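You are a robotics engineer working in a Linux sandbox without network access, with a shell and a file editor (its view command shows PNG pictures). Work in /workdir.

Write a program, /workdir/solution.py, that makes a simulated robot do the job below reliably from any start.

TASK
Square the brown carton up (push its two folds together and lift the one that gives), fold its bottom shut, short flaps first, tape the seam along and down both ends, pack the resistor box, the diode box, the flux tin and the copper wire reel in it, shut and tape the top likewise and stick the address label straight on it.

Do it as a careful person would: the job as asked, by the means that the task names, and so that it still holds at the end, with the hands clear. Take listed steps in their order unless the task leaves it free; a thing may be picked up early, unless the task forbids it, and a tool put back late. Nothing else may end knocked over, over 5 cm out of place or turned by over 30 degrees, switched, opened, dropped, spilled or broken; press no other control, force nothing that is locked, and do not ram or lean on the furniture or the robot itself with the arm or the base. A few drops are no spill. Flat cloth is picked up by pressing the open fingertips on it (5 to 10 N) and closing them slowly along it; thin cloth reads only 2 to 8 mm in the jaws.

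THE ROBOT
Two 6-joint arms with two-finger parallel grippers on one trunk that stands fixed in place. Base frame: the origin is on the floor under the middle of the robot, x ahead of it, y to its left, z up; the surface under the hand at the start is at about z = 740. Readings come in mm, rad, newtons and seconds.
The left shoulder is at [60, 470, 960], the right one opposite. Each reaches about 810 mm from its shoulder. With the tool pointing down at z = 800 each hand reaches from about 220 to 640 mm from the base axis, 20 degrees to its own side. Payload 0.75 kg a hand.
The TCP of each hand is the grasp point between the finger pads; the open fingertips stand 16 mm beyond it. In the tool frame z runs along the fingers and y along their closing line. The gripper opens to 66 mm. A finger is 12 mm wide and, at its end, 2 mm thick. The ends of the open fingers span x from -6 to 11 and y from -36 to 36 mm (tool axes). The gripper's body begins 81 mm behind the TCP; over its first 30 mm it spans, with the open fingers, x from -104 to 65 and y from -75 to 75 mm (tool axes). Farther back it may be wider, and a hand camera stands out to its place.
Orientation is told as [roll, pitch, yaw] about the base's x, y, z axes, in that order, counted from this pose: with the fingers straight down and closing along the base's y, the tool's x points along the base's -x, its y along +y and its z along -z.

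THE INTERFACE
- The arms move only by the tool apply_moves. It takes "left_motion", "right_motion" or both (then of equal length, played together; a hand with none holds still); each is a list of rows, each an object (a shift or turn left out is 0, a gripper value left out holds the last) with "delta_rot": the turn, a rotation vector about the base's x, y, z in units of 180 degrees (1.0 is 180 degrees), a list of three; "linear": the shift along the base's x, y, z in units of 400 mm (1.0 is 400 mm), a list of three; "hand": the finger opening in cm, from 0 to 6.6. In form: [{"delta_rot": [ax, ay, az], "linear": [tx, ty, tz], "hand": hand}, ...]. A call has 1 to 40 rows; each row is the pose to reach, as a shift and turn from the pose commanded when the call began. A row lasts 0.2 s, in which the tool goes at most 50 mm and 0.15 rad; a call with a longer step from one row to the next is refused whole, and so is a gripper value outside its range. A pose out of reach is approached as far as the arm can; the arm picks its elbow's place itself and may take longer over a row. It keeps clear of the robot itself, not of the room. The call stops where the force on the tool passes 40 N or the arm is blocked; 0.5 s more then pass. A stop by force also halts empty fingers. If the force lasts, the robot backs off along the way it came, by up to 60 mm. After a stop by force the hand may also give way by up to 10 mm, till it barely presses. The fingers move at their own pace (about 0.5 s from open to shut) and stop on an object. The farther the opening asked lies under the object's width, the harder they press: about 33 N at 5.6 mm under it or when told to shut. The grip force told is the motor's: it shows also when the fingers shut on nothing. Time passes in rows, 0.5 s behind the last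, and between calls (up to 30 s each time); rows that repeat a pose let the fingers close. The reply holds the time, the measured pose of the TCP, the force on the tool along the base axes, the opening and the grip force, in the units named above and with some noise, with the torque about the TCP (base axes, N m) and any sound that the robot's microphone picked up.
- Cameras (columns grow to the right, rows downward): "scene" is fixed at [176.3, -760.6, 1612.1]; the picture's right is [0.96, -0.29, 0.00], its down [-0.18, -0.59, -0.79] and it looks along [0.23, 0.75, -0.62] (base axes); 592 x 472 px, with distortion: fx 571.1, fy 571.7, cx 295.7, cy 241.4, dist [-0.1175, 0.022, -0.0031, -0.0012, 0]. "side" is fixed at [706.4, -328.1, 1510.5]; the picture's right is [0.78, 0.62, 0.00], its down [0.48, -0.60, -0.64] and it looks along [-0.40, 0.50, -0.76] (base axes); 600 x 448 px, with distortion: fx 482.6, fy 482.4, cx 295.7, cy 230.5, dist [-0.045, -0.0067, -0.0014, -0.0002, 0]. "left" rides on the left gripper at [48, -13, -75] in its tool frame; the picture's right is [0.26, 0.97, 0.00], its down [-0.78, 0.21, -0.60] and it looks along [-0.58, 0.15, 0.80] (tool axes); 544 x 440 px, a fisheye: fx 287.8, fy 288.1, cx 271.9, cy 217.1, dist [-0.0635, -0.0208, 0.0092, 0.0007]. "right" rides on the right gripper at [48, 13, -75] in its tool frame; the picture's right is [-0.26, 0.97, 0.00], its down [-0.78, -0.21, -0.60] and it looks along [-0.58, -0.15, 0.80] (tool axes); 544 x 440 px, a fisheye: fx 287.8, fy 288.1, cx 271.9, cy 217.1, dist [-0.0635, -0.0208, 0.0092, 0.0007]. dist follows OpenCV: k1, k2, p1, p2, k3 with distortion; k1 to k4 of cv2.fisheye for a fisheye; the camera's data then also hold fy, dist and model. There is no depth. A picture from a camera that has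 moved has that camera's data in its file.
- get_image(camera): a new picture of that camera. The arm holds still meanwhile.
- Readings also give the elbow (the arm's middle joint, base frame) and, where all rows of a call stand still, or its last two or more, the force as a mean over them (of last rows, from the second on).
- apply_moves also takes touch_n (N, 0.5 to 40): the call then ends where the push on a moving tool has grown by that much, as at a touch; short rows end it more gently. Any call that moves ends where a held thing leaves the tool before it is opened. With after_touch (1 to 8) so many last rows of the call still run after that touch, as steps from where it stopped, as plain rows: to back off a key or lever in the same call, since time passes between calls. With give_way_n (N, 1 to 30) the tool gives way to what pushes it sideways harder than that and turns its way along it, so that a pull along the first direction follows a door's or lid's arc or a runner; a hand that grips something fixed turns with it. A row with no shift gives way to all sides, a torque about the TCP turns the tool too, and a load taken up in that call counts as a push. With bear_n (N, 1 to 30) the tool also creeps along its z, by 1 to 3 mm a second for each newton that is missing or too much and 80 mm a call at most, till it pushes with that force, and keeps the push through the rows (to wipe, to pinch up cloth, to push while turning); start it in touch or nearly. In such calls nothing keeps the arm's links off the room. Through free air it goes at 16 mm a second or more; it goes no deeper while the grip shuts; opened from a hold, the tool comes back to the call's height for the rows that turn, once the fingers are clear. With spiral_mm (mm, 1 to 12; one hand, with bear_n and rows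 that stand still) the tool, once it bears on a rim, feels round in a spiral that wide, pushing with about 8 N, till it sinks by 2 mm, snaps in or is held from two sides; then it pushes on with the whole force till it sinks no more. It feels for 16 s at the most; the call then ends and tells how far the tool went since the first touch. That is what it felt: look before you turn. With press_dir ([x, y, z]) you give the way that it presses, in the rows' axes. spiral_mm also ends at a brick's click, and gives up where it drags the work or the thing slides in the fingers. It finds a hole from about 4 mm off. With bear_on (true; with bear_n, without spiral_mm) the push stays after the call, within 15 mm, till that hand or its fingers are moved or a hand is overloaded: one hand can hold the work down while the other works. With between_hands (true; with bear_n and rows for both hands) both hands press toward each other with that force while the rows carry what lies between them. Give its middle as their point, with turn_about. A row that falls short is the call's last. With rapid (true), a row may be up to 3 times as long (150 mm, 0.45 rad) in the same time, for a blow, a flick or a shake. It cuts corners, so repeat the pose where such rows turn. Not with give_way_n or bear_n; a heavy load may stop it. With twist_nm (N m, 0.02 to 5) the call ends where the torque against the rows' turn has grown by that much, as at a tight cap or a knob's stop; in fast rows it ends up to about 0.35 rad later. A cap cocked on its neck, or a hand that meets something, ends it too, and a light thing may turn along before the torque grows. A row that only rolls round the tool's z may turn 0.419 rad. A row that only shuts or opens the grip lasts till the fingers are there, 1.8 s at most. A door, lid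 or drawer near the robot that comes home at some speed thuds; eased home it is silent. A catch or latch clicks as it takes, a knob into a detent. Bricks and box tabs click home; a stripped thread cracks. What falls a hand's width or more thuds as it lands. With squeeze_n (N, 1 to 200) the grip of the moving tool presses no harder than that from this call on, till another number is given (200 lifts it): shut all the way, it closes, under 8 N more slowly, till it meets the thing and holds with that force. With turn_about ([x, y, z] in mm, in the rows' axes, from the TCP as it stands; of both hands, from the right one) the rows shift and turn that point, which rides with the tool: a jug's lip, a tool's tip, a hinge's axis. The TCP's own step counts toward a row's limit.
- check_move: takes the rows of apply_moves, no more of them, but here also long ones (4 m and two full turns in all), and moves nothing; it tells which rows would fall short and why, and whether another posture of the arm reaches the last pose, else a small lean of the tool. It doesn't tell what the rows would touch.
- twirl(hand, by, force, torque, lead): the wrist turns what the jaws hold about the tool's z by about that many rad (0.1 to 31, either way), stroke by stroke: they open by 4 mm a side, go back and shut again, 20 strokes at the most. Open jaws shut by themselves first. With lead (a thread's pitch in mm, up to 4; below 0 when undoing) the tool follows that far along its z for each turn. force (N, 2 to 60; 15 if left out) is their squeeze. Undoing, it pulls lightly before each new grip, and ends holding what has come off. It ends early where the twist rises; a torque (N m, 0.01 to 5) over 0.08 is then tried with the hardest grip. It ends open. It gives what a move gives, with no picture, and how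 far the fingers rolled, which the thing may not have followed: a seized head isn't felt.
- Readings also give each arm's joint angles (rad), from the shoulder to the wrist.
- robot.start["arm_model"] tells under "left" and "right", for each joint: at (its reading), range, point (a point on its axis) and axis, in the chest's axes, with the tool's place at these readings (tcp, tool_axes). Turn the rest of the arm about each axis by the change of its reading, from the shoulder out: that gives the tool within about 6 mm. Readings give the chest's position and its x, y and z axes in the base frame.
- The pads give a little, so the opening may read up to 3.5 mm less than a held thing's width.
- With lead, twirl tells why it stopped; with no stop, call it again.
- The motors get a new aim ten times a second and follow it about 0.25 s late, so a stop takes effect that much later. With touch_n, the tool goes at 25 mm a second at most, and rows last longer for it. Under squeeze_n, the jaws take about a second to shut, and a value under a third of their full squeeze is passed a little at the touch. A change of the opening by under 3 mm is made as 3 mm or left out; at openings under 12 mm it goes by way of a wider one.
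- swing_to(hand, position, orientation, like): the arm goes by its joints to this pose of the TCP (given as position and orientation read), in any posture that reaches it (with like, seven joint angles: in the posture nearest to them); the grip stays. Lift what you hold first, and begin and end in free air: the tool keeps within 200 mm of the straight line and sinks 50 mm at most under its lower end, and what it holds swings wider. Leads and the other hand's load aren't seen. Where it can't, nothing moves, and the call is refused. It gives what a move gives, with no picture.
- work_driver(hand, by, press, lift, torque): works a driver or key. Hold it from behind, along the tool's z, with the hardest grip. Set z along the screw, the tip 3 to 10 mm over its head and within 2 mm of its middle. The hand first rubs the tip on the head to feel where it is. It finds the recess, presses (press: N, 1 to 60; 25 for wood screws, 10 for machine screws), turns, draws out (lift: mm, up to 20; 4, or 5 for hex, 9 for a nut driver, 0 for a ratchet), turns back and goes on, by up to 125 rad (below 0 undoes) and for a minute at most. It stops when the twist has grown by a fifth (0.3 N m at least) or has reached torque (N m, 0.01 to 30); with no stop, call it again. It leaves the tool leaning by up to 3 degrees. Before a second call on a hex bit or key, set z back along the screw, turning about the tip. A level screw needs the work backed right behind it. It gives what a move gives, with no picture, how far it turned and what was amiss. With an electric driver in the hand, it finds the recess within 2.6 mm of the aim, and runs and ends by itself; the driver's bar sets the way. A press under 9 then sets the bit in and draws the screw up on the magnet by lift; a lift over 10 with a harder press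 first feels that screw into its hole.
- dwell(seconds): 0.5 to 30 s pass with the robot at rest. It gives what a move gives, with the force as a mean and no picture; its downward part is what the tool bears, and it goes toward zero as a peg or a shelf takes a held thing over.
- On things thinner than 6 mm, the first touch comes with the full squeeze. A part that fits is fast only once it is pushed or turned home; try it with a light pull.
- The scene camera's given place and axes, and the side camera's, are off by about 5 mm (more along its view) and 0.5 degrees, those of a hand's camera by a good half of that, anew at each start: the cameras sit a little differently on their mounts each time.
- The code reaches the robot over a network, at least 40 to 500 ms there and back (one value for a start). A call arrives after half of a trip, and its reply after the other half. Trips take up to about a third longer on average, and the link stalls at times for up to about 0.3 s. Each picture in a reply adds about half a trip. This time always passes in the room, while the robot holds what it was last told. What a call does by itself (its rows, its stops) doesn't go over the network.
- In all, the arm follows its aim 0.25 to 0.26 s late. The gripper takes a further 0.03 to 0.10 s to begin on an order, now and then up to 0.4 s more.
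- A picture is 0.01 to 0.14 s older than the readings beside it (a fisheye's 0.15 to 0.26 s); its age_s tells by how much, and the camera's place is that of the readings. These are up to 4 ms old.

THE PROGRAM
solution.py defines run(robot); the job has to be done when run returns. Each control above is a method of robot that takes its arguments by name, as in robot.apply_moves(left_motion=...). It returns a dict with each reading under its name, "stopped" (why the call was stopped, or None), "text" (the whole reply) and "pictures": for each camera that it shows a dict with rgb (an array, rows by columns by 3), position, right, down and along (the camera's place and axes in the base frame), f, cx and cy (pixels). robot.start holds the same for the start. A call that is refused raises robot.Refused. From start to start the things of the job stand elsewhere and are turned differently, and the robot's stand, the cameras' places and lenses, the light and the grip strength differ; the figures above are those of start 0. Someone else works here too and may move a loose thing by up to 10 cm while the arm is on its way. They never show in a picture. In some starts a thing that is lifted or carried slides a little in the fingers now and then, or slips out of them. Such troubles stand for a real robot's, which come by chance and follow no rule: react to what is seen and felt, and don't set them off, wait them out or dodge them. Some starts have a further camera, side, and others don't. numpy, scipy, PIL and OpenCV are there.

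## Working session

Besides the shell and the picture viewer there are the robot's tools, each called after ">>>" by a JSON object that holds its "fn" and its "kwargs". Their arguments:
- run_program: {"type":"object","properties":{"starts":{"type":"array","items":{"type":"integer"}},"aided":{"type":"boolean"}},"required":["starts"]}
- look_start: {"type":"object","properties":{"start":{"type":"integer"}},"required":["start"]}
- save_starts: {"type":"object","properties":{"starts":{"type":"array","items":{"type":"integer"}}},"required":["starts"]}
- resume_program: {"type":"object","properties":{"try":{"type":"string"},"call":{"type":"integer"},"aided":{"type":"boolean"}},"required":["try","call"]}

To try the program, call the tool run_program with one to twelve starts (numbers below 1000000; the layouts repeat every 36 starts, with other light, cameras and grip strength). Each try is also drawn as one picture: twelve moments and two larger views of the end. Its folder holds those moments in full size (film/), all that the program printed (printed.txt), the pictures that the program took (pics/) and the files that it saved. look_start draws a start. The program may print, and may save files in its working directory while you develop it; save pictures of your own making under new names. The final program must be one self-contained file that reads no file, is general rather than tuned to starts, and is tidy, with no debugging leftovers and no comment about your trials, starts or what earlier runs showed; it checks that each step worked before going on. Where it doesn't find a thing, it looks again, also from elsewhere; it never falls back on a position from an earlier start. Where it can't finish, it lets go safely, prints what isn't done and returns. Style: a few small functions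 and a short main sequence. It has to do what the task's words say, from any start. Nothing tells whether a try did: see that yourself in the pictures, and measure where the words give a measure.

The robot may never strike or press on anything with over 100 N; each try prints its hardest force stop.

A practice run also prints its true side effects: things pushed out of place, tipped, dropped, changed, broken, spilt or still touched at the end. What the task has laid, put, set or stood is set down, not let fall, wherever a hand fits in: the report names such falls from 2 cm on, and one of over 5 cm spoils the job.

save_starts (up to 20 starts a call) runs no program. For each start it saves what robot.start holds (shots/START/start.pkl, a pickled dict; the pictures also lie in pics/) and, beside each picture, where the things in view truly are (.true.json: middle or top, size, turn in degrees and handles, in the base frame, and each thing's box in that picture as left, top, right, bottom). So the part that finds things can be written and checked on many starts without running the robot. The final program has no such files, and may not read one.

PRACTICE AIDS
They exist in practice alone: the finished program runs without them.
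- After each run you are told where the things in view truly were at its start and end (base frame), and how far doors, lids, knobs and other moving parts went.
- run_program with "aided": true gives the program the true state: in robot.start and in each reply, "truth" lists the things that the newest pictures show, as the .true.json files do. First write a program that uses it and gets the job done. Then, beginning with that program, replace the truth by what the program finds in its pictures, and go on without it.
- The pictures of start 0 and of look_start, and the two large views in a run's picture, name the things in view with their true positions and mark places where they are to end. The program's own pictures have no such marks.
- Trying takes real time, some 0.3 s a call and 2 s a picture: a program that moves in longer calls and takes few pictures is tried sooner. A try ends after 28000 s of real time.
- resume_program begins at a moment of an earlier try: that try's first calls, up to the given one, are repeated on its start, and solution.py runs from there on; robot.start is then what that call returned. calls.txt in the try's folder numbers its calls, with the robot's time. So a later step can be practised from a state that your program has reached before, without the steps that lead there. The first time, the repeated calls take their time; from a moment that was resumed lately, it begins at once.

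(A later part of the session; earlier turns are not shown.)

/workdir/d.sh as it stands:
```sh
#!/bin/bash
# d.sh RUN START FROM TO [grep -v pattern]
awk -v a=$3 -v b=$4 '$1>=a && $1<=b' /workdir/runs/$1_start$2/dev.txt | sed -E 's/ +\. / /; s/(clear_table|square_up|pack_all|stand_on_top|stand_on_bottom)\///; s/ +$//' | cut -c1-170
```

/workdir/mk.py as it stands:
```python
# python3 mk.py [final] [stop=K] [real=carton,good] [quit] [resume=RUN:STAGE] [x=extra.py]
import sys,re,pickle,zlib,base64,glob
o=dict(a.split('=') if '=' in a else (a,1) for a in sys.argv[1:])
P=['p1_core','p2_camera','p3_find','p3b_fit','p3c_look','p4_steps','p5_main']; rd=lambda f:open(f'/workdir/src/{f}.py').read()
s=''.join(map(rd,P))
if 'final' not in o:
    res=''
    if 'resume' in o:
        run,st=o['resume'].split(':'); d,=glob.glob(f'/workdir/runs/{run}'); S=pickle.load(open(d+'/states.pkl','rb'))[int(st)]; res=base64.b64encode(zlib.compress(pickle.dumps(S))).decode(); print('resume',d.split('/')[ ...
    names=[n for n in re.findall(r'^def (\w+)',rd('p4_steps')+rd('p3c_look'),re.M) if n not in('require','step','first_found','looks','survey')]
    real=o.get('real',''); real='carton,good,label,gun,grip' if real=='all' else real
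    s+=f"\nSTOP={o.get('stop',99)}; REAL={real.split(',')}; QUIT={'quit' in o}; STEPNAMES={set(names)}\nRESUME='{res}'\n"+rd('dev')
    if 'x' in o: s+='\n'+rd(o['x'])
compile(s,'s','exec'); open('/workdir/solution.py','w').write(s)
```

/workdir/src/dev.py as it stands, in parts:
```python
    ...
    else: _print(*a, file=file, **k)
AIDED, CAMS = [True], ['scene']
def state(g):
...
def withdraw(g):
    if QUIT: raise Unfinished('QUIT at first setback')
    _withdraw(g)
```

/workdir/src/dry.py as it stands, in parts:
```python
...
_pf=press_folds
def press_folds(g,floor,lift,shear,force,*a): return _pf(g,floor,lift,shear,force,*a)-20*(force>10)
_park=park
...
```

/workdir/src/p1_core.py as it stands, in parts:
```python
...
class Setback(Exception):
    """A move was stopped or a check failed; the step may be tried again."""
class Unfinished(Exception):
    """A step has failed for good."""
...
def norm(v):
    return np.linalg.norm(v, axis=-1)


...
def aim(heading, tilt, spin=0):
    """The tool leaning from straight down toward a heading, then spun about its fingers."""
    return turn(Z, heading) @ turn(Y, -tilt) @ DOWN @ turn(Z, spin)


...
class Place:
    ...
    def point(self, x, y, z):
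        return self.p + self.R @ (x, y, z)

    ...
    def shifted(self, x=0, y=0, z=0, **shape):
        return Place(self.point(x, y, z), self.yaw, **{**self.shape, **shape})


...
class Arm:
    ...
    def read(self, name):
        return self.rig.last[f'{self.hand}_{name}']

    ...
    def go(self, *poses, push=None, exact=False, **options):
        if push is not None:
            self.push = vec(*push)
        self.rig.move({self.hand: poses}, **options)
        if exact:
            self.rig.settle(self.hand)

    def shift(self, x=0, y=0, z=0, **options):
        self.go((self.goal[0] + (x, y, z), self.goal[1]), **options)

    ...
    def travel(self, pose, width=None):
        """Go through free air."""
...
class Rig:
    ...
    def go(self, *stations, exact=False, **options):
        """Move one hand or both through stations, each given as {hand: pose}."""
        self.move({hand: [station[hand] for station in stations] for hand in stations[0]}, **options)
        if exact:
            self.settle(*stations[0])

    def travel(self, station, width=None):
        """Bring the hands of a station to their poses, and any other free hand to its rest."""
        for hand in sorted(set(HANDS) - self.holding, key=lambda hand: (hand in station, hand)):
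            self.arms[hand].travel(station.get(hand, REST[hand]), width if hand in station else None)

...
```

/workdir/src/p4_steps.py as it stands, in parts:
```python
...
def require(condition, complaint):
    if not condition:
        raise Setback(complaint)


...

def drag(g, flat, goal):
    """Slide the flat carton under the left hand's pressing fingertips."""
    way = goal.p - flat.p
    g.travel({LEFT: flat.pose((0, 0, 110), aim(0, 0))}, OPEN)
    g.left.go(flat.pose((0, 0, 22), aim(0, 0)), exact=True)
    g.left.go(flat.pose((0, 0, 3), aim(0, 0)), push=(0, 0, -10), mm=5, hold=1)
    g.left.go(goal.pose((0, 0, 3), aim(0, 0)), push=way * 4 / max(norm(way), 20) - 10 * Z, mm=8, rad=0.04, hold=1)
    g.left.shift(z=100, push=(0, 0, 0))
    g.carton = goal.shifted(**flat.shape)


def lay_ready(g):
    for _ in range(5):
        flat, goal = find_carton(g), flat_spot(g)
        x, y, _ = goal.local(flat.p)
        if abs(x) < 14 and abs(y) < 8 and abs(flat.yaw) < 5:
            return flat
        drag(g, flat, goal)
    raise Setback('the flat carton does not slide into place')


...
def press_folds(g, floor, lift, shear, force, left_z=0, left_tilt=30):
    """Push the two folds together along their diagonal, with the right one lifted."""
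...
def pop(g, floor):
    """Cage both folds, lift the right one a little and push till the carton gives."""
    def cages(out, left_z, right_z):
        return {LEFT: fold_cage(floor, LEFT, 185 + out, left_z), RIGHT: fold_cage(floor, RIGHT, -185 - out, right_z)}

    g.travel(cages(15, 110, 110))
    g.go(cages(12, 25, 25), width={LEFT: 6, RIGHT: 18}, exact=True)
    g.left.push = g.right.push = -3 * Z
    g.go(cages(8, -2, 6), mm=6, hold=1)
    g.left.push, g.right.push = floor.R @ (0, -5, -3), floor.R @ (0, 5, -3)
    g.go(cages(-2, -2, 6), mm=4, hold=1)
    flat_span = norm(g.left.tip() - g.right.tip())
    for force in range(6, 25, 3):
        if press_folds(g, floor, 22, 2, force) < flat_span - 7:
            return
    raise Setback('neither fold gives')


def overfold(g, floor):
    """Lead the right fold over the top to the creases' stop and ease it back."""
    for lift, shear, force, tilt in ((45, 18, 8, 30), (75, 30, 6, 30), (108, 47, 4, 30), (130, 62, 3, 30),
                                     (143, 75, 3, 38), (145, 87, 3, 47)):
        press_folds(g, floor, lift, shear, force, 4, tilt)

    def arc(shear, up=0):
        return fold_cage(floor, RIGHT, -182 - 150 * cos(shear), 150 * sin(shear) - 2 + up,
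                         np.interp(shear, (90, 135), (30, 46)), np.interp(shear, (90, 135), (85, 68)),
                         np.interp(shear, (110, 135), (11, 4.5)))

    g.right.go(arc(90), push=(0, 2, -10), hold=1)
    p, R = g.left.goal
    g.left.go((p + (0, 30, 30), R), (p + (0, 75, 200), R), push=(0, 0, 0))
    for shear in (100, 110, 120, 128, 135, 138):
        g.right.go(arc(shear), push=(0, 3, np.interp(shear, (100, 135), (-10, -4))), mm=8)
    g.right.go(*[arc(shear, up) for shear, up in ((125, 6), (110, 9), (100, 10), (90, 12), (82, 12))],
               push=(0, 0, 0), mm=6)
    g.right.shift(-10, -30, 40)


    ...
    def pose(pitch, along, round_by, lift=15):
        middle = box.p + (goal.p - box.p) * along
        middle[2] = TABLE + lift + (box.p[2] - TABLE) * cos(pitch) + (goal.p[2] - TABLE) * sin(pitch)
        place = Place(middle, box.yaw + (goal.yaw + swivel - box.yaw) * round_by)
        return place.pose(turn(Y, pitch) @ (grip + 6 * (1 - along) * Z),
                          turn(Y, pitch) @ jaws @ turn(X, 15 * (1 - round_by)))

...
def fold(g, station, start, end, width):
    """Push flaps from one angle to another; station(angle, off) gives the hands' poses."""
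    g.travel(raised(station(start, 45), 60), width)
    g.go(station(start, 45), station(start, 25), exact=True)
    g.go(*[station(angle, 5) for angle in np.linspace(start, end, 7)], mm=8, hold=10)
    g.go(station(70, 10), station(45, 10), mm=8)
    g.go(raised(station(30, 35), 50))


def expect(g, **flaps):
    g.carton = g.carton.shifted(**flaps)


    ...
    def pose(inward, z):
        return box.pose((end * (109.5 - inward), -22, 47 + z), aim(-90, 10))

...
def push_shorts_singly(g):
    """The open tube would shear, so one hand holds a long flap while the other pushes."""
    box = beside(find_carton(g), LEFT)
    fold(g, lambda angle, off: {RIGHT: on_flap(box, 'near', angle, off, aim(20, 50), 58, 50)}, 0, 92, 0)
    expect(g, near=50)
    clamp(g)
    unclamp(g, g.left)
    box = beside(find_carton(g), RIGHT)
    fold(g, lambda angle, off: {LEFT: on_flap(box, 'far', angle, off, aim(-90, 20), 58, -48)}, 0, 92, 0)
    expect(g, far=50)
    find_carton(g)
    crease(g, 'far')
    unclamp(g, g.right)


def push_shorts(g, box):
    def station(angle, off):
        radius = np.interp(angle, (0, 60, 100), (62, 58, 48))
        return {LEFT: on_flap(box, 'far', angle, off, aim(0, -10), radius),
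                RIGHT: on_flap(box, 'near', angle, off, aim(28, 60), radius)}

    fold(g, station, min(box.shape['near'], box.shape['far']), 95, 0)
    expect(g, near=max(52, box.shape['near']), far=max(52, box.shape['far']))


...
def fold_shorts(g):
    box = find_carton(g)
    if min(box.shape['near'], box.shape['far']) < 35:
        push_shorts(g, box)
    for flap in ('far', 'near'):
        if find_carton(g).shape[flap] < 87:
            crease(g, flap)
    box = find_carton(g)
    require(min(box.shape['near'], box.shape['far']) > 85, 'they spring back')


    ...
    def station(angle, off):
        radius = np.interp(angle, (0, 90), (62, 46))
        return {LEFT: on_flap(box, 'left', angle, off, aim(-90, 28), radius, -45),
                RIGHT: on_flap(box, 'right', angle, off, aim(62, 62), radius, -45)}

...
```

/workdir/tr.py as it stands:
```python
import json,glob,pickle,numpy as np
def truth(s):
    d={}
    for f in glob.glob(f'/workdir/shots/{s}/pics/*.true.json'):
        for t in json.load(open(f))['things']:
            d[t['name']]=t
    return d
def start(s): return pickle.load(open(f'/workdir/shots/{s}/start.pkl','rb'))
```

```bash
cd /workdir; ./d.sh 085 24 149 178 | grep -v find_c; ./d.sh 085 24 205 264 | grep -v "find_carton t"; cat e9.py | cut -c1-260 | head -40
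```

```text
149 pop t278 l 357,493,848 e0,-1,-1 F1,0,3 w66
150 pop t282 r 388,79,847 e-2,0,-3 F-3,-5,1 w66
151 pop t283 l 355,492,763 e2,-3,0 F1,2,2 w5 r 388,78,760 e-3,4,0 F-5,-6,2 w18
152 pop t284 l 357,488,762 e0,1,1 F-4,-1,2 w5 r 385,83,760 e0,-1,0 F-4,-6,2 w18
153 pop t285 l 357,492,762 e0,-3,0 F0,0,-4 w5
154 pop t286 l 357,486,763 e0,3,-1 F2,1,-3 w5
155 pop t287 l 356,489,763 e1,0,-1 F-3,-2,2 w5 r 384,79,756 e0,2,3 F0,1,2 w18
156 pop t289 l 358,487,740 e0,-2,-5 F-14,6,27 w4 r 387,83,743 e-2,2,-2 F-8,-14,12 w18
157 pop t290 l 359,486,741 e0,-10,-5 F-12,23,26 w6 r 381,99,743 e3,-3,-2 F-5,-11,6 w18
158 pop/press_folds t292 l 361,478,741 e-3,-2,-4 F0,9,-2 w4 r 383,95,764 e1,0,1 F6,0,-3 w16
159 pop/press_folds t293 l 360,476,742 e-2,1,-5 F0,13,-3 w3 r 383,92,763 e1,2,1 F-1,-13,-3 w16
160 pop/press_folds t294 l 360,475,742 e-2,1,-5 F3,16,-2 w3 r 383,94,764 e1,0,0 F6,-9,-2 w16
161 pop/press_folds t295 l 359,475,742 e-1,1,-5 F2,21,-3 w2 r 383,95,765 e1,0,-1 F7,-11,0 w15
162 pop/press_folds t296 l 359,474,743 e-1,2,-5 F1,24,-2 w2 r 384,95,766 e0,0,-1 F0,-25,0 w15
163 pop/press_folds t297 l 358,474,743 e0,2,-5 F-1,27,-2 w1 r 384,95,767 e0,0,-2 F0,-31,1 w14
164 overfold/press_folds t298 l 357,470,742 e1,-1,-1 F3,15,-4 w3 r 383,95,787 e1,0,1 F0,-14,-1 w16
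165 overfold/press_folds t300 l 360,456,741 e0,1,0 F3,9,-4 w4 r 385,99,825 e-1,-4,-7 F0,-6,-1 w17
166 overfold/press_folds t302 l 361,427,742 e0,3,0 F4,5,-4 w5 r 384,99,856 e0,-4,-5 F0,-4,-2 w17
167 overfold/press_folds t303 l 362,397,742 e1,1,0 F4,2,-5 w5 r 383,97,878 e1,-2,-6 F0,-3,-2 w17
168 overfold/press_folds t305 l 365,365,742 e1,2,-1 F-4,3,1 w5 r 383,97,889 e1,-2,-3 F1,-3,-3 w17
169 overfold/press_folds t307 l 368,337,743 e-1,0,-2 F-5,9,10 w5 r 383,97,891 e1,-2,-4 F0,-1,-3 w17
170 overfold t308 r 383,98,887 e1,-1,-4 F0,-4,12 w18
171 overfold t310 l 368,410,939 e-1,3,2 F0,-1,-4 w5
172 overfold t311 r 380,124,884 e1,-1,-5 F-2,-5,12 w19
173 overfold t313 r 376,152,877 e3,-3,-4 F2,3,9 w18
174 overfold t314 r 374,177,864 e3,-3,-2 F-3,-6,7 w18
175 overfold t316 r 374,195,852 e2,-2,0 F-4,-8,3 w18
176 overfold t317 r 372,211,837 e4,-2,3 F-4,-11,4 w17
177 overfold t318 r 373,216,837 e2,-3,-2 F-5,-12,5 w17
178 overfold t324 r 385,76,895 e0,0,-2 F6,9,0 w18
205 push_shorts_singly/fold t371 r 245,153,971 e1,1,2 F0,0,2 w0
206 push_shorts_singly/fold t372 r 246,155,973 e0,-1,0 F-1,-6,0 w0
207 push_shorts_singly/fold t378 r 312,204,929 e5,-6,-11 F-4,-3,6 w0
208 push_shorts_singly/fold t380 r 297,184,964 e-1,1,-1 F3,10,0 w0
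209 push_shorts_singly/fold t381 r 267,166,1033 e-1,0,0 F0,1,-3 w0
210 push_shorts_singly/clamp t382 r 376,89,1036 e-2,-2,-2 F3,8,1 w50
211 push_shorts_singly/clamp t383 r 377,88,1014 e-2,-1,-5 F1,1,3 w50
212 push_shorts_singly/clamp t384 r 373,86,1003 e2,1,6 F4,8,1 w50
213 push_shorts_singly/clamp t385 r 374,90,1016 e1,-3,-7 F0,0,-3 w50
214 push_shorts_singly/clamp t386 r 374,87,1007 e1,0,2 F3,9,0 w50
215 push_shorts_singly/clamp t387 r 374,87,1009 e0,0,0 F0,0,-3 w50
216 push_shorts_singly/clamp t389 r 375,87,964 e0,0,0 F1,2,3 w50
217 push_shorts_singly/clamp t390 r 374,87,962 e0,1,2 F-1,-2,4 w2
218 push_shorts_singly/unclamp t392 l 362,265,964 e0,0,0 F2,0,1 w40
219 push_shorts_singly/unclamp t393 l 363,266,1046 e0,-1,-2 F1,0,-3 w40
222 push_shorts_singly/find_carton carton TRUE 388,181,866 y32 lstanding s87 c0 n48 f0 r0 l0 t0
223 push_shorts_singly/fold t401 l 537,218,1032 e4,3,-1 F-8,3,-2 w0
224 push_shorts_singly/fold t402 l 524,209,969 e1,2,2 F8,-3,2 w0
225 push_shorts_singly/fold t403 l 524,210,971 e1,1,0 F8,-3,0 w0
226 push_shorts_singly/fold t409 l 457,170,917 e-3,-4,-1 F2,2,5 w0
227 push_shorts_singly/fold t411 l 474,179,962 e1,0,-1 F-6,3,-2 w0
228 push_shorts_singly/fold t412 l 504,197,1031 e1,0,0 F-7,3,-3 w0
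231 push_shorts_singly/find_carton carton TRUE 384,179,866 y32 lstanding s90 c0 n42 f49 r0 l0 t0
232 push_shorts_singly/crease t418 l 478,212,1014 e0,0,-1 F-6,4,-3 w66
233 push_shorts_singly/crease t419 l 480,212,969 e-1,1,-1 F1,-1,2 w66
234 push_shorts_singly/crease t421 l 485,215,890 e1,2,-4 F1,-1,6 w66
235 push_shorts_singly/crease t424 l 488,220,888 e-2,-3,-2 F2,0,2 w12 stopped in row 4 (left hand): the held thing left the tool; the commanded pose is now the measured o
236 push_shorts_singly/crease t424 l 488,220,888 e0,0,0 F-1,1,-2 w11
237 push_shorts_singly/crease t425 r 374,88,962 e0,0,0 F1,7,5 w2
239 push_shorts_singly/crease t432 l 487,217,888 e-1,0,-2 F-6,4,0 w66
240 push_shorts_singly/crease t435 l 481,213,936 e0,1,2 F0,0,-2 w66
241 push_shorts_singly/crease t436 l 479,214,1013 e2,-1,0 F0,0,-3 w66
242 push_shorts_singly/unclamp t438 r 374,86,962 e0,1,1 F1,2,0 w40
243 push_shorts_singly/unclamp t439 r 374,84,1044 e0,4,-2 F0,1,-2 w40
243 STAGE 5 fold_shorts(g) t439
249 fold_shorts/find_carton carton TRUE 381,187,866 y30 lstanding s89 c0 n40 f97 r0 l0 t0
250 fold_shorts/crease t448 r 299,-172,1018 e1,2,2 F2,4,1 w66
251 fold_shorts/crease t451 l 307,118,1013 e0,1,0 F-2,4,-2 w66
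252 fold_shorts/crease t452 l 307,118,969 e0,1,-1 F1,0,3 w66
253 fold_shorts/crease t455 l 297,108,906 e3,6,-20 F-6,1,27 w66
254 fold_shorts/crease t457 l 299,115,889 e1,0,-3 F1,-1,6 w10
256 fold_shorts/crease t464 l 298,116,887 e1,-1,-1 F0,-1,5 w66
257 fold_shorts/crease t467 l 305,119,936 e0,-1,2 F0,0,-4 w66
258 fold_shorts/crease t468 l 305,118,1010 e0,0,3 F0,0,-2 w66
264 fold_shorts/find_carton carton TRUE 351,168,866 y44 lstanding s87 c0 n77 f96 r0 l0 t0
264 PRINT fold the short flaps: they spring back
264 PRINT Not done: QUIT at first setback stage 5
def slide(g):
    R=aim(0,0)
    g.go(L,tip((440,270,800),R),w=66); g.go(L,tip((440,270,765),R),fix=True); g.l.push=V(0,0,-10)
    g.go(L,tip((440,270,748),R),mm=5,hold=1)
    g.go(L,tip((365,270,748),R),mm=8,hold=1); g.l.push=V(0,0,0); g.by(L,(0,0,60))
def square(g,w=18,wl=6):
    xl,y,_=g.truth('left wall')['centre']; y+=75; yr=y-370
    LP=lambda y,z,t=28,wl=wl:at((xl,y,z),aim(-90,t,-90),(3,-wl/2-2,16)); RP=lambda y,z:at((xl,y,z),aim(85,30,90),(3,w/2+2,16))
    zl,zr=733+(wl+4)*np.sin(np.radians(28)),735+(w+4)*.5
    g.swing({L:LP(y+15,800),Rt:RP(yr-15,800)},{L:wl,Rt:w})
    g.move({L:[LP(y+12,765)],Rt:[RP(yr-12,765)]},hold=1); g.settle(L,Rt)
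    g.l.push=V(0,0,-3); g.rt.push=V(0,0,-3)
    g.move({L:[LP(y+8,zl)],Rt:[RP(yr-8,zr)]},mm=6,hold=1); pass
    g.l.push=V(0,-5,-3); g.rt.push=V(0,5,-3)
    g.move({L:[LP(y-2,zl)],Rt:[RP(yr+2,zr)]},mm=4,hold=1); g.st('in'); zl+=2; zr+=2
    def pose(h,th,P,tl=28):
        t=np.radians(th); D=np.sqrt(220**2+150**2+2*220*150*np.cos(t)); d=V(0,-np.sqrt(D*D-h*h),h)/D
        g.l.push=P*d*V(1,1,0); g.rt.push=-P*d*V(1,1,.5)
        return {L:[LP(yr-D*d[1],zl,tl)],Rt:[RP(yr+1,zr+h)]}
    for a in [(22,2,6),(22,2,9),(22,2,12),(22,2,15),(22,2,18),(22,2,21)]:
        g.move(pose(*a),mm=8,hold=1); print(a[2],end=' ')
        if g.truth('left wall')['now']>5: break
    else: return
    zl+=4
    for a in [(45,18,8),(75,30,6),(108,47,4),(130,62,3),(143,75,3,36),(145,87,3,45)]: g.move(pose(*a),mm=8,hold=1)
    g.rt.push=V(0,2,-10); g.go(Rt,RP(yr+3,zr+140),hold=1); g.st('hold')
    g.l.push=V(0,0,0); g.by(L,(0,30,30)); g.by(L,(0,100,150)); p=g.rt.goal[0]+g.rt.goal[1]@V(3,w/2+2,16)
    C=lambda th:V(0,-150*np.cos(np.radians(th)),150*np.sin(np.radians(th))-150)
    arc=lambda th,dz=0:at(p+C(th)+dz*Z,aim(np.interp(th,(90,135),(85,68)),np.interp(th,(90,135),(30,46)),90),(3,np.interp(th,(110,135),(w/2+2,w/4)),16))
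    for th in (100,110,120,128,135,138):
        g.rt.push=V(0,3,np.interp(th,(100,135),(-10,-4))); g.go(Rt,arc(th),mm=8); g.st('o%d'%th,(Rt,))
    g.rt.push=V(0,0,0)
    for th in (125,110,100,90,82): g.go(Rt,arc(th,np.interp(th,(90,125),(12,6))),mm=8); g.st('b%d'%th,(Rt,))
    g.by(Rt,(-10,-30,30)); g.st('free')
def run(robot):
    g=lab13(robot); g.pic('side'); slide(g); square(g); g.pic('side')
```

```bash
cd /workdir/src; python3 - <<'E'
s=open('p4_steps.py').read()
a=s.index("def drag("); b=s.index("def lay_ready")
s=s[:a]+'''def drag(g, flat, goal):
    """Slide the flat carton under pressing fingertips, so far off its middle that it also turns."""
    def turn_left(y):
        lever, way = flat.R @ (0, y, 0), goal.point(0, y, 0) - flat.point(0, y, 0)
        return abs(goal.yaw - flat.yaw - np.cross(lever, way)[2] / 500)

    y = min(range(-140, 141, 10), key=turn_left)
    way = goal.point(0, y, 0) - flat.point(0, y, 0)
    g.travel({LEFT: flat.pose((0, y, 110), aim(0, 0))}, 20)
    g.left.go(flat.pose((0, y, 22), aim(0, 0)), exact=True)
    g.left.go(flat.pose((0, y, 3), aim(0, 0)), push=(0, 0, -10), mm=5, hold=1)
    g.left.go(goal.pose((0, y, 3), aim(0, 0)), push=way * 4 / max(norm(way), 20) - 10 * Z, mm=8, rad=0.04, hold=1)
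    g.left.shift(z=100, push=(0, 0, 0))
    g.carton = goal.shifted(**flat.shape)


'''+s[b:]
s=s.replace('''    for force in range(6, 25, 3):
        if press_folds(g, floor, 22, 2, force) < flat_span - 7:
            return
    raise Setback('neither fold gives')
''','''    for lift, shear, force in ((22, 2, 6), (22, 2, 10), (22, 2, 14), (22, 2, 18), (45, 18, 12)):
        press_folds(g, floor, lift, shear, force)
    require(press_folds(g, floor, 75, 30, 6, 4) < flat_span - 6, 'neither fold gives')
''')
s=s.replace('''((45, 18, 8, 30), (75, 30, 6, 30), (108, 47, 4, 30), (130, 62, 3, 30),
                                     (143, 75, 3, 38), (145, 87, 3, 47)):''','''((108, 47, 4, 30), (130, 62, 3, 30), (143, 75, 3, 38), (145, 87, 3, 47)):''')
s=s.replace("58, 50)}, 0, 92, 0)\n    expect(g, near=50)","58, 50)}, 0, 120, 0)\n    expect(g, near=60)")
s=s.replace("58, -48)}, 0, 92, 0)\n    expect(g, far=50)","58, -48)}, 0, 105, 0)\n    expect(g, far=55)")
s=s.replace("box.shape['far']), 95, 0)\n    expect(g, near=max(52, box.shape['near']), far=max(52, box.shape['far']))","box.shape['far']), 108, 0)\n    expect(g, near=max(56, box.shape['near']), far=max(56, box.shape['far']))")
s=s.replace("g.go(station(70, 10), station(45, 10), mm=8)","g.go(station(end - 20, 10), station(70, 10), station(45, 10), mm=8)")
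s=s.replace("    if min(box.shape['near'], box.shape['far']) < 35:","    if min(box.shape['near'], box.shape['far']) < 45:")
open('p4_steps.py','w').write(s)
d=open('dev.py').read()
d=d.replace("    if QUIT: raise Unfinished('QUIT at first setback')","    FAILS.append(1)\n    if len(FAILS) == QUIT: raise Unfinished('QUIT')").replace("AIDED, CAMS = [True], ['scene']","AIDED, CAMS, FAILS = [True], ['scene'], []")
open('dev.py','w').write(d)
m=open('../mk.py').read().replace("QUIT={'quit' in o}","QUIT={o.get('quit',0)}"); open('../mk.py','w').write(m)
d=open('dry.py').read().replace("-20*(force>10)","-20*(lift>70)"); open('dry.py','w').write(d)
E
cd ..; python3 src/dry.py 13 x | cut -c1-150 | grep -v pop; python3 mk.py stop=8 quit=3
```

```text
13  calls 636 pics 68 t 1182 cpu 7
      clear_table/find_carton/travel : rlim 7
      square_up/overfold/press_folds : ltable -8
      shut/tape/roll_tape/roll : llim -20
      tip_over/travel : rcarton -2
      pack_all/pack/pick : lfeeder -8
      shut/fold_shorts/push_shorts/fold : rlim 7
      shut/tape/line_up/steer : rfeeder 5
      stick_label/take_label : rfeeder -5
      stick_label/lay_label : rcarton -14
```

>>> {"fn": "run_program", "kwargs": {"starts": [13,6,25,24,11,4], "aided": true}}

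```text
start 13: the program ran to its end; ended at 627 s after 354 calls; force stops 0; side effects: pc carton back bottom is still touched; pc carton front bottom is still touched; picture: runs/086_start13/film.png
truly, at the start (base frame, mm): resistor box middle [296.0, 14.0, 755.0], turned 74.0 degrees; brown carton inside top [395.0, 345.0, 818.0], turned -90.0 degrees; diode box middle [450.0, 29.0, 754.0], turned 63.0 degrees; flux tin middle [406.0, -80.0, 753.0], turned -90.0 degrees; copper wire reel middle [320.0, -96.0, 756.0], turned -90.0 degrees; address label middle [545.0, -25.0, 815.0], turned -90.0 degrees; brown carton left bottom flap middle [355.0, 380.0, 748.0], turned to 0.0 degrees (shut 90.0, open 0.0); brown carton front bottom flap middle [351.0, 345.0, 742.0], turned to 0.0 degrees (shut 90.0, open 0.0); brown carton left wall middle [440.0, 380.0, 748.0], turned to 2.0 degrees (shut 90.0, open 0.0); brown carton back bottom flap middle [351.0, 195.0, 751.0], turned to 0.0 degrees (shut 90.0, open 0.0); brown carton right bottom flap middle [355.0, 160.0, 744.0], turned to -0.0 degrees (shut 90.0, open 0.0); red tape gun middle [443.0, 550.0, 769.0], turned 0.0 degrees; brown carton left top flap middle [525.0, 380.0, 748.0], turned to 0.0 degrees (shut 90.0, open 0.0); black banana plug middle [329.0, -191.0, 746.0], turned 90.0 degrees; brown carton front top flap middle [529.0, 345.0, 742.0], turned to 0.0 degrees (shut 90.0, open 0.0); brown carton back wall middle [440.0, 195.0, 751.0], turned to 178.0 degrees (shut 90.0, open 0.0)
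truly, at the end (base frame, mm): brown carton middle [399.0, 122.0, 866.0], turned 35.0 degrees; resistor box middle [292.0, 3.0, 755.0], turned 71.0 degrees; brown carton inside top [354.0, 184.0, 911.0], turned 35.0 degrees; diode box middle [450.0, 29.0, 754.0], turned 63.0 degrees; flux tin middle [406.0, -80.0, 753.0], turned -90.0 degrees; copper wire reel middle [320.0, -96.0, 756.0], turned -90.0 degrees; address label middle [545.0, -25.0, 815.0], turned -90.0 degrees; brown carton back bottom flap middle [337.0, 219.0, 917.0], turned to 90.5 degrees (shut 90.0, open 0.0); brown carton front bottom flap middle [376.0, 153.0, 917.0], turned to 90.5 degrees (shut 90.0, open 0.0); brown carton left bottom flap middle [297.0, 142.0, 906.0], turned to 101.0 degrees (shut 90.0, open 0.0); brown carton back wall middle [315.0, 251.0, 866.0], turned to 92.6 degrees (shut 90.0, open 0.0); brown carton right bottom flap middle [416.0, 230.0, 907.0], turned to 98.9 degrees (shut 90.0, open 0.0); brown carton left wall middle [266.0, 121.0, 866.0], turned to 87.4 degrees (shut 90.0, open 0.0); brown carton right wall middle [448.0, 251.0, 866.0], turned to 87.4 degrees (shut 90.0, open 0.0); brown carton left top flap middle [266.0, 122.0, 781.0], turned to 0.3 degrees (shut 90.0, open 0.0); brown carton back top flap middle [314.0, 252.0, 778.0], turned to -1.9 degrees (shut 90.0, open 0.0)
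truly, parts that move: brown carton left bottom flap turns from 90 (shut) to 0 (open) degrees: 0 at the start, 0 to 167.8 on the way, 101 at the end; brown carton front bottom flap turns from 90 (shut) to 0 (open) degrees: 0 at the start, -1.5 to 90.6 on the way, 90.5 at the end; brown carton left wall turns from 90 (shut) to 0 (open) degrees: 2 at the start, 2 to 135 on the way, 87.4 at the end; brown carton back bottom flap turns from 90 (shut) to 0 (open) degrees: 0 at the start, -5.4 to 90.6 on the way, 90.5 at the end; brown carton right bottom flap turns from 90 (shut) to 0 (open) degrees: -0 at the start, -0 to 165.5 on the way, 98.9 at the end; brown carton left top flap turns from 90 (shut) to 0 (open) degrees: 0 at the start, 0 to 0.3 on the way, 0.3 at the end; brown carton front top flap turns from 90 (shut) to 0 (open) degrees: 0 at the start, -1.5 to 1.5 on the way, 0.7 at the end; brown carton back wall turns from 90 (shut) to 0 (open) degrees: 178 at the start, 45 to 178 on the way, 92.6 at the end
268 tape the seam: the tape gun is not to be seen
307 tape the seam: the tape gun is not to be seen
354 tape the seam: the tape gun is not to be seen
354 Not done: QUIT stage 7

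start 6: the program ran to its end; ended at 610 s after 371 calls; force stops 0; side effects: pc carton back bottom is still touched; pc carton front bottom is still touched; picture: runs/086_start6/film.png
truly, at the start (base frame, mm): resistor box middle [318.0, 26.0, 755.0], turned 92.0 degrees; brown carton inside top [477.0, 347.0, 818.0], turned -119.0 degrees; diode box middle [444.0, 30.0, 754.0], turned -112.0 degrees; flux tin middle [475.0, -75.0, 753.0], turned 89.0 degrees; copper wire reel middle [330.0, -96.0, 756.0], turned -98.0 degrees; address label middle [556.0, 4.0, 815.0], turned -93.0 degrees; brown carton left bottom flap middle [459.0, 397.0, 748.0], turned to 0.0 degrees (shut 90.0, open 0.0); brown carton front bottom flap middle [439.0, 368.0, 742.0], turned to 0.0 degrees (shut 90.0, open 0.0); brown carton left wall middle [533.0, 356.0, 748.0], turned to 2.0 degrees (shut 90.0, open 0.0); brown carton back bottom flap middle [366.0, 237.0, 751.0], turned to 0.0 degrees (shut 90.0, open 0.0); red tape gun middle [429.0, 548.0, 769.0], turned 4.0 degrees; brown carton back wall middle [444.0, 194.0, 751.0], turned to 178.0 degrees (shut 90.0, open 0.0); brown carton left top flap middle [608.0, 314.0, 748.0], turned to 0.0 degrees (shut 90.0, open 0.0); brown carton right bottom flap middle [352.0, 205.0, 744.0], turned to -0.0 degrees (shut 90.0, open 0.0); brown carton front top flap middle [594.0, 282.0, 742.0], turned to 0.0 degrees (shut 90.0, open 0.0); brown carton right wall middle [426.0, 163.0, 744.0], turned to 2.0 degrees (shut 90.0, open 0.0)
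truly, at the end (base frame, mm): brown carton middle [414.0, 111.0, 866.0], turned 35.0 degrees; resistor box middle [413.0, -84.0, 755.0], turned 88.0 degrees; brown carton inside top [370.0, 174.0, 911.0], turned 35.0 degrees; diode box middle [444.0, 30.0, 754.0], turned -112.0 degrees; flux tin middle [475.0, -75.0, 753.0], turned 89.0 degrees; copper wire reel middle [330.0, -96.0, 756.0], turned -98.0 degrees; address label middle [556.0, 4.0, 815.0], turned -93.0 degrees; brown carton back bottom flap middle [353.0, 209.0, 917.0], turned to 90.5 degrees (shut 90.0, open 0.0); brown carton front bottom flap middle [392.0, 142.0, 917.0], turned to 90.2 degrees (shut 90.0, open 0.0); brown carton left bottom flap middle [313.0, 132.0, 908.0], turned to 97.1 degrees (shut 90.0, open 0.0); brown carton right bottom flap middle [432.0, 220.0, 909.0], turned to 96.2 degrees (shut 90.0, open 0.0); brown carton back wall middle [331.0, 241.0, 866.0], turned to 92.6 degrees (shut 90.0, open 0.0); brown carton left wall middle [281.0, 112.0, 866.0], turned to 87.4 degrees (shut 90.0, open 0.0); brown carton right wall middle [464.0, 240.0, 866.0], turned to 87.4 degrees (shut 90.0, open 0.0); brown carton front top flap middle [413.0, 113.0, 778.0], turned to 3.6 degrees (shut 90.0, open 0.0); brown carton back top flap middle [330.0, 242.0, 778.0], turned to -2.1 degrees (shut 90.0, open 0.0)
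truly, parts that move: brown carton left bottom flap turns from 90 (shut) to 0 (open) degrees: 0 at the start, 0 to 162.4 on the way, 97.1 at the end; brown carton front bottom flap turns from 90 (shut) to 0 (open) degrees: 0 at the start, -1.5 to 90.2 on the way, 90.2 at the end; brown carton left wall turns from 90 (shut) to 0 (open) degrees: 2 at the start, 2 to 135 on the way, 87.4 at the end; brown carton back bottom flap turns from 90 (shut) to 0 (open) degrees: 0 at the start, -6.6 to 90.5 on the way, 90.5 at the end; brown carton back wall turns from 90 (shut) to 0 (open) degrees: 178 at the start, 45 to 178 on the way, 92.6 at the end; brown carton left top flap turns from 90 (shut) to 0 (open) degrees: 0 at the start, 0 to 0 on the way, 0 at the end; brown carton right bottom flap turns from 90 (shut) to 0 (open) degrees: -0 at the start, -0 to 161.5 on the way, 96.2 at the end; brown carton front top flap turns from 90 (shut) to 0 (open) degrees: 0 at the start, -2.3 to 3.6 on the way, 3.6 at the end
282 tape the seam: the tape gun is not to be seen
332 tape the seam: the tape gun is not to be seen
371 tape the seam: the tape gun is not to be seen
371 Not done: QUIT stage 7

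start 25: the program ran to its end; ended at 559 s after 308 calls; force stops 1, the hardest at 40 N; side effects: none; picture: runs/086_start25/film.png
truly, at the start (base frame, mm): resistor box middle [315.0, 19.0, 755.0], turned -76.0 degrees; brown carton inside top [373.0, 317.0, 818.0], turned -59.0 degrees; diode box middle [421.0, 21.0, 754.0], turned 30.0 degrees; flux tin middle [412.0, -70.0, 753.0], turned -144.0 degrees; copper wire reel middle [297.0, -85.0, 756.0], turned 110.0 degrees; address label middle [561.0, 2.0, 815.0], turned -98.0 degrees; brown carton left wall middle [393.0, 371.0, 748.0], turned to 2.0 degrees (shut 90.0, open 0.0); brown carton left top flap middle [465.0, 415.0, 748.0], turned to 0.0 degrees (shut 90.0, open 0.0); red tape gun middle [462.0, 549.0, 769.0], turned -3.0 degrees; brown carton left bottom flap middle [320.0, 326.0, 748.0], turned to 0.0 degrees (shut 90.0, open 0.0); brown carton front top flap middle [487.0, 387.0, 742.0], turned to 0.0 degrees (shut 90.0, open 0.0); brown carton back bottom flap middle [413.0, 166.0, 751.0], turned to 0.0 degrees (shut 90.0, open 0.0); brown carton right bottom flap middle [435.0, 138.0, 744.0], turned to -0.0 degrees (shut 90.0, open 0.0); black banana plug middle [329.0, -192.0, 746.0], turned 90.0 degrees; brown carton front bottom flap middle [335.0, 294.0, 742.0], turned to 0.0 degrees (shut 90.0, open 0.0); blue banana plug middle [391.0, -189.0, 746.0], turned 90.0 degrees
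truly, at the end (base frame, mm): brown carton middle [367.0, 203.0, 742.0], turned -96.0 degrees; resistor box middle [354.0, -107.0, 755.0], turned -77.0 degrees; brown carton inside top [322.0, 207.0, 818.0], turned -96.0 degrees; diode box middle [465.0, -99.0, 754.0], turned -88.0 degrees; flux tin middle [414.0, -86.0, 753.0], turned -145.0 degrees; copper wire reel middle [297.0, -86.0, 756.0], turned 109.0 degrees; address label middle [562.0, 2.0, 815.0], turned -98.0 degrees; brown carton back bottom flap middle [263.0, 63.0, 751.0], turned to 0.0 degrees (shut 90.0, open 0.0); brown carton back wall middle [351.0, 54.0, 751.0], turned to 178.0 degrees (shut 90.0, open 0.0); brown carton back top flap middle [439.0, 44.0, 751.0], turned to 0.0 degrees (shut 90.0, open 0.0); brown carton front bottom flap middle [278.0, 212.0, 742.0], turned to 0.1 degrees (shut 90.0, open 0.0); brown carton left bottom flap middle [286.0, 247.0, 748.0], turned to 0.0 degrees (shut 90.0, open 0.0); brown carton left wall middle [370.0, 238.0, 748.0], turned to 2.0 degrees (shut 90.0, open 0.0); black banana plug middle [329.0, -192.0, 746.0], turned 90.0 degrees; brown carton front top flap middle [455.0, 193.0, 742.0], turned to 0.1 degrees (shut 90.0, open 0.0); red tape gun middle [463.0, 542.0, 769.0], turned -3.0 degrees
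truly, parts that move: brown carton left wall turns from 90 (shut) to 0 (open) degrees: 2 at the start, 2 to 2 on the way, 2 at the end; brown carton left top flap turns from 90 (shut) to 0 (open) degrees: 0 at the start, 0 to 0 on the way, 0 at the end; brown carton left bottom flap turns from 90 (shut) to 0 (open) degrees: 0 at the start, 0 to 0 on the way, 0 at the end; brown carton front top flap turns from 90 (shut) to 0 (open) degrees: 0 at the start, 0 to 0.1 on the way, 0.1 at the end; brown carton back bottom flap turns from 90 (shut) to 0 (open) degrees: 0 at the start, 0 to 0 on the way, 0 at the end; brown carton right bottom flap turns from 90 (shut) to 0 (open) degrees: -0 at the start, -0 to 0.1 on the way, 0.1 at the end; brown carton front bottom flap turns from 90 (shut) to 0 (open) degrees: 0 at the start, 0 to 0.1 on the way, 0.1 at the end; brown carton right wall turns from 90 (shut) to 0 (open) degrees: 2 at the start, 2 to 2 on the way, 2 at the end
169 square the carton up: stopped in row 4 (left hand): the force on the tool passed its limit at 40 N (the readings are from after the stop); the commanded pose is now the measured one
235 square the carton up: it has sprung back
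308 square the carton up: it has sprung back
308 Not done: QUIT stage 2

start 24: the program ran to its end; ended at 665 s after 393 calls; force stops 0; side effects: pc carton back bottom is still touched; pc carton front bottom is still touched; pc gun is still touched; picture: runs/086_start24/film.png
truly, at the start (base frame, mm): resistor box middle [359.0, 74.0, 755.0], turned -103.0 degrees; brown carton inside top [445.0, 395.0, 818.0], turned -90.0 degrees; diode box middle [467.0, 33.0, 754.0], turned -85.0 degrees; flux tin middle [447.0, -55.0, 753.0], turned 159.0 degrees; copper wire reel middle [333.0, -67.0, 756.0], turned -12.0 degrees; address label middle [558.0, 74.0, 815.0], turned -93.0 degrees; brown carton left bottom flap middle [405.0, 430.0, 748.0], turned to 0.0 degrees (shut 90.0, open 0.0); brown carton front bottom flap middle [401.0, 395.0, 742.0], turned to 0.0 degrees (shut 90.0, open 0.0); brown carton left wall middle [490.0, 430.0, 748.0], turned to 2.0 degrees (shut 90.0, open 0.0); brown carton back bottom flap middle [401.0, 245.0, 751.0], turned to 0.0 degrees (shut 90.0, open 0.0); brown carton right bottom flap middle [405.0, 210.0, 744.0], turned to -0.0 degrees (shut 90.0, open 0.0); brown carton back wall middle [490.0, 245.0, 751.0], turned to 178.0 degrees (shut 90.0, open 0.0); brown carton left top flap middle [575.0, 430.0, 748.0], turned to 0.0 degrees (shut 90.0, open 0.0); brown carton right wall middle [490.0, 210.0, 744.0], turned to 2.0 degrees (shut 90.0, open 0.0); brown carton front top flap middle [579.0, 395.0, 742.0], turned to 0.0 degrees (shut 90.0, open 0.0); red tape gun middle [491.0, 591.0, 769.0], turned 1.0 degrees
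truly, at the end (base frame, mm): brown carton middle [436.0, 106.0, 866.0], turned 32.0 degrees; resistor box middle [396.0, -3.0, 755.0], turned 59.0 degrees; brown carton inside top [395.0, 171.0, 911.0], turned 32.0 degrees; diode box middle [467.0, 33.0, 754.0], turned -85.0 degrees; flux tin middle [447.0, -55.0, 753.0], turned 159.0 degrees; copper wire reel middle [323.0, -83.0, 756.0], turned -16.0 degrees; address label middle [558.0, 74.0, 815.0], turned -93.0 degrees; brown carton front bottom flap middle [416.0, 138.0, 921.0], turned to 84.6 degrees (shut 90.0, open 0.0); brown carton back bottom flap middle [380.0, 207.0, 920.0], turned to 85.1 degrees (shut 90.0, open 0.0); brown carton left bottom flap middle [336.0, 132.0, 907.0], turned to 98.9 degrees (shut 90.0, open 0.0); brown carton right bottom flap middle [459.0, 214.0, 908.0], turned to 97.9 degrees (shut 90.0, open 0.0); brown carton left wall middle [303.0, 113.0, 866.0], turned to 87.4 degrees (shut 90.0, open 0.0); brown carton back wall middle [359.0, 239.0, 866.0], turned to 92.6 degrees (shut 90.0, open 0.0); red tape gun middle [566.0, 304.0, 1069.0], turned -141.0 degrees; brown carton right wall middle [492.0, 233.0, 866.0], turned to 87.4 degrees (shut 90.0, open 0.0); brown carton front top flap middle [435.0, 108.0, 778.0], turned to 2.7 degrees (shut 90.0, open 0.0)
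truly, parts that move: brown carton left bottom flap turns from 90 (shut) to 0 (open) degrees: 0 at the start, 0 to 166.3 on the way, 98.9 at the end; brown carton front bottom flap turns from 90 (shut) to 0 (open) degrees: 0 at the start, -1.7 to 90.5 on the way, 84.6 at the end; brown carton left wall turns from 90 (shut) to 0 (open) degrees: 2 at the start, 2 to 135 on the way, 87.4 at the end; brown carton back bottom flap turns from 90 (shut) to 0 (open) degrees: 0 at the start, -8.1 to 90.5 on the way, 85.1 at the end; brown carton right bottom flap turns from 90 (shut) to 0 (open) degrees: -0 at the start, -0 to 163.8 on the way, 97.9 at the end; brown carton back wall turns from 90 (shut) to 0 (open) degrees: 178 at the start, 45 to 178 on the way, 92.6 at the end; brown carton left top flap turns from 90 (shut) to 0 (open) degrees: 0 at the start, 0 to 0 on the way, 0 at the end; brown carton right wall turns from 90 (shut) to 0 (open) degrees: 2 at the start, 2 to 135 on the way, 87.4 at the end
109 move the resistor box out of the way: it is not where it was put
350 tape the seam: the tape gun is not to be seen
393 tape the seam: a pose was out of reach
393 Not done: QUIT stage 7

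start 11: the program ran to its end; ended at 670 s after 416 calls; force stops 0; side effects: pc carton back bottom is still touched; pc carton front bottom is still touched; picture: runs/086_start11/film.png
truly, at the start (base frame, mm): resistor box middle [330.0, 131.0, 755.0], turned -6.0 degrees; brown carton inside top [471.0, 393.0, 818.0], turned -90.0 degrees; diode box middle [440.0, 62.0, 754.0], turned 129.0 degrees; flux tin middle [408.0, -56.0, 753.0], turned -114.0 degrees; copper wire reel middle [310.0, -6.0, 756.0], turned -13.0 degrees; address label middle [550.0, 47.0, 815.0], turned -80.0 degrees; black banana plug middle [329.0, -142.0, 746.0], turned 90.0 degrees; blue banana plug middle [391.0, -139.0, 746.0], turned 90.0 degrees; green banana plug middle [298.0, -175.0, 746.0], turned 90.0 degrees; red banana plug middle [360.0, -177.0, 746.0], turned 90.0 degrees; yellow banana plug middle [422.0, -173.0, 746.0], turned 90.0 degrees; brown carton front bottom flap middle [426.0, 392.0, 742.0], turned to 0.0 degrees (shut 90.0, open 0.0); brown carton right bottom flap middle [432.0, 207.0, 744.0], turned to -0.0 degrees (shut 90.0, open 0.0); brown carton left bottom flap middle [430.0, 428.0, 748.0], turned to 0.0 degrees (shut 90.0, open 0.0); brown carton back bottom flap middle [427.0, 243.0, 751.0], turned to 0.0 degrees (shut 90.0, open 0.0); label feeder middle [575.0, 51.0, 777.0], turned -80.0 degrees
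truly, at the end (base frame, mm): brown carton middle [406.0, 106.0, 866.0], turned 33.0 degrees; resistor box middle [326.0, -5.0, 755.0], turned 150.0 degrees; brown carton inside top [364.0, 170.0, 911.0], turned 33.0 degrees; diode box middle [482.0, -64.0, 754.0], turned 150.0 degrees; flux tin middle [408.0, -56.0, 753.0], turned -114.0 degrees; copper wire reel middle [307.0, -70.0, 756.0], turned -90.0 degrees; address label middle [550.0, 47.0, 815.0], turned -80.0 degrees; brown carton front bottom flap middle [385.0, 138.0, 917.0], turned to 90.5 degrees (shut 90.0, open 0.0); brown carton back bottom flap middle [348.0, 206.0, 917.0], turned to 90.4 degrees (shut 90.0, open 0.0); brown carton left bottom flap middle [305.0, 130.0, 907.0], turned to 99.2 degrees (shut 90.0, open 0.0); brown carton right bottom flap middle [428.0, 214.0, 912.0], turned to 92.4 degrees (shut 90.0, open 0.0); brown carton back wall middle [327.0, 238.0, 866.0], turned to 92.6 degrees (shut 90.0, open 0.0); brown carton left wall middle [273.0, 111.0, 866.0], turned to 87.4 degrees (shut 90.0, open 0.0); brown carton right wall middle [460.0, 233.0, 866.0], turned to 87.4 degrees (shut 90.0, open 0.0); brown carton left top flap middle [273.0, 111.0, 781.0], turned to -0.0 degrees (shut 90.0, open 0.0); brown carton front top flap middle [404.0, 109.0, 778.0], turned to 4.6 degrees (shut 90.0, open 0.0)
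truly, parts that move: brown carton front bottom flap turns from 90 (shut) to 0 (open) degrees: 0 at the start, -3.2 to 90.5 on the way, 90.5 at the end; brown carton right bottom flap turns from 90 (shut) to 0 (open) degrees: -0 at the start, -0 to 160.3 on the way, 92.4 at the end; brown carton left bottom flap turns from 90 (shut) to 0 (open) degrees: 0 at the start, 0 to 168.2 on the way, 99.2 at the end; brown carton back bottom flap turns from 90 (shut) to 0 (open) degrees: 0 at the start, -7 to 90.4 on the way, 90.4 at the end; brown carton right wall turns from 90 (shut) to 0 (open) degrees: 2 at the start, 2 to 135 on the way, 87.4 at the end; brown carton left wall turns from 90 (shut) to 0 (open) degrees: 2 at the start, 2 to 135 on the way, 87.4 at the end; brown carton back wall turns from 90 (shut) to 0 (open) degrees: 178 at the start, 45 to 178 on the way, 92.6 at the end; brown carton left top flap turns from 90 (shut) to 0 (open) degrees: 0 at the start, 0 to 0 on the way, -0 at the end
323 tape the seam: the tape gun is not to be seen
377 tape the seam: the tape gun is not to be seen
416 tape the seam: the tape gun is not to be seen
416 Not done: QUIT stage 7

start 4: the program ran to its end; ended at 633 s after 377 calls; force stops 0; side effects: pc carton back bottom is still touched; pc carton front bottom is still touched; picture: runs/086_start4/film.png
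truly, at the start (base frame, mm): resistor box middle [323.0, 25.0, 755.0], turned 44.0 degrees; brown carton inside top [478.0, 351.0, 818.0], turned -113.0 degrees; diode box middle [432.0, 20.0, 754.0], turned -8.0 degrees; flux tin middle [405.0, -77.0, 753.0], turned 132.0 degrees; copper wire reel middle [312.0, -112.0, 756.0], turned -17.0 degrees; address label middle [579.0, -29.0, 815.0], turned -86.0 degrees; brown carton back bottom flap middle [378.0, 230.0, 751.0], turned to 0.0 degrees (shut 90.0, open 0.0); brown carton front bottom flap middle [437.0, 368.0, 742.0], turned to 0.0 degrees (shut 90.0, open 0.0); brown carton right bottom flap middle [368.0, 197.0, 744.0], turned to -0.0 degrees (shut 90.0, open 0.0); brown carton left bottom flap middle [454.0, 399.0, 748.0], turned to 0.0 degrees (shut 90.0, open 0.0); brown carton back wall middle [460.0, 196.0, 751.0], turned to 178.0 degrees (shut 90.0, open 0.0); black banana plug middle [329.0, -192.0, 746.0], turned 90.0 degrees; brown carton right wall middle [446.0, 163.0, 744.0], turned to 2.0 degrees (shut 90.0, open 0.0); blue banana plug middle [391.0, -189.0, 746.0], turned 90.0 degrees; brown carton left wall middle [533.0, 366.0, 748.0], turned to 2.0 degrees (shut 90.0, open 0.0); green banana plug middle [298.0, -225.0, 746.0], turned 90.0 degrees
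truly, at the end (base frame, mm): brown carton middle [428.0, 116.0, 866.0], turned 34.0 degrees; resistor box middle [330.0, -90.0, 755.0], turned -92.0 degrees; brown carton inside top [385.0, 180.0, 911.0], turned 34.0 degrees; diode box middle [438.0, -71.0, 754.0], turned 2.0 degrees; flux tin middle [404.0, -119.0, 753.0], turned 126.0 degrees; copper wire reel middle [309.0, -157.0, 756.0], turned -14.0 degrees; address label middle [579.0, -29.0, 815.0], turned -86.0 degrees; brown carton back bottom flap middle [369.0, 215.0, 917.0], turned to 90.5 degrees (shut 90.0, open 0.0); brown carton left bottom flap middle [327.0, 139.0, 906.0], turned to 100.3 degrees (shut 90.0, open 0.0); brown carton front bottom flap middle [407.0, 148.0, 917.0], turned to 90.6 degrees (shut 90.0, open 0.0); brown carton back wall middle [347.0, 247.0, 866.0], turned to 92.6 degrees (shut 90.0, open 0.0); brown carton left wall middle [295.0, 119.0, 866.0], turned to 87.4 degrees (shut 90.0, open 0.0); brown carton right bottom flap middle [448.0, 225.0, 908.0], turned to 97.8 degrees (shut 90.0, open 0.0); brown carton right wall middle [480.0, 245.0, 866.0], turned to 87.4 degrees (shut 90.0, open 0.0); brown carton left top flap middle [295.0, 119.0, 781.0], turned to 0.0 degrees (shut 90.0, open 0.0); brown carton back top flap middle [346.0, 249.0, 778.0], turned to -2.7 degrees (shut 90.0, open 0.0)
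truly, parts that move: brown carton back bottom flap turns from 90 (shut) to 0 (open) degrees: 0 at the start, -5.7 to 90.5 on the way, 90.5 at the end; brown carton front bottom flap turns from 90 (shut) to 0 (open) degrees: 0 at the start, -1.4 to 90.6 on the way, 90.6 at the end; brown carton right bottom flap turns from 90 (shut) to 0 (open) degrees: -0 at the start, -0 to 169 on the way, 97.8 at the end; brown carton left bottom flap turns from 90 (shut) to 0 (open) degrees: 0 at the start, 0 to 167.3 on the way, 100.3 at the end; brown carton back wall turns from 90 (shut) to 0 (open) degrees: 178 at the start, 45 to 178 on the way, 92.6 at the end; brown carton right wall turns from 90 (shut) to 0 (open) degrees: 2 at the start, 2 to 135 on the way, 87.4 at the end; brown carton left wall turns from 90 (shut) to 0 (open) degrees: 2 at the start, 2 to 135 on the way, 87.4 at the end; brown carton right top flap turns from 90 (shut) to 0 (open) degrees: -0 at the start, -0 to 0.1 on the way, 0.1 at the end
154 square the carton up: it has sprung back
311 fold the long flaps: they spring back
377 tape the seam: the tape gun is not to be seen
377 Not done: QUIT stage 7
```

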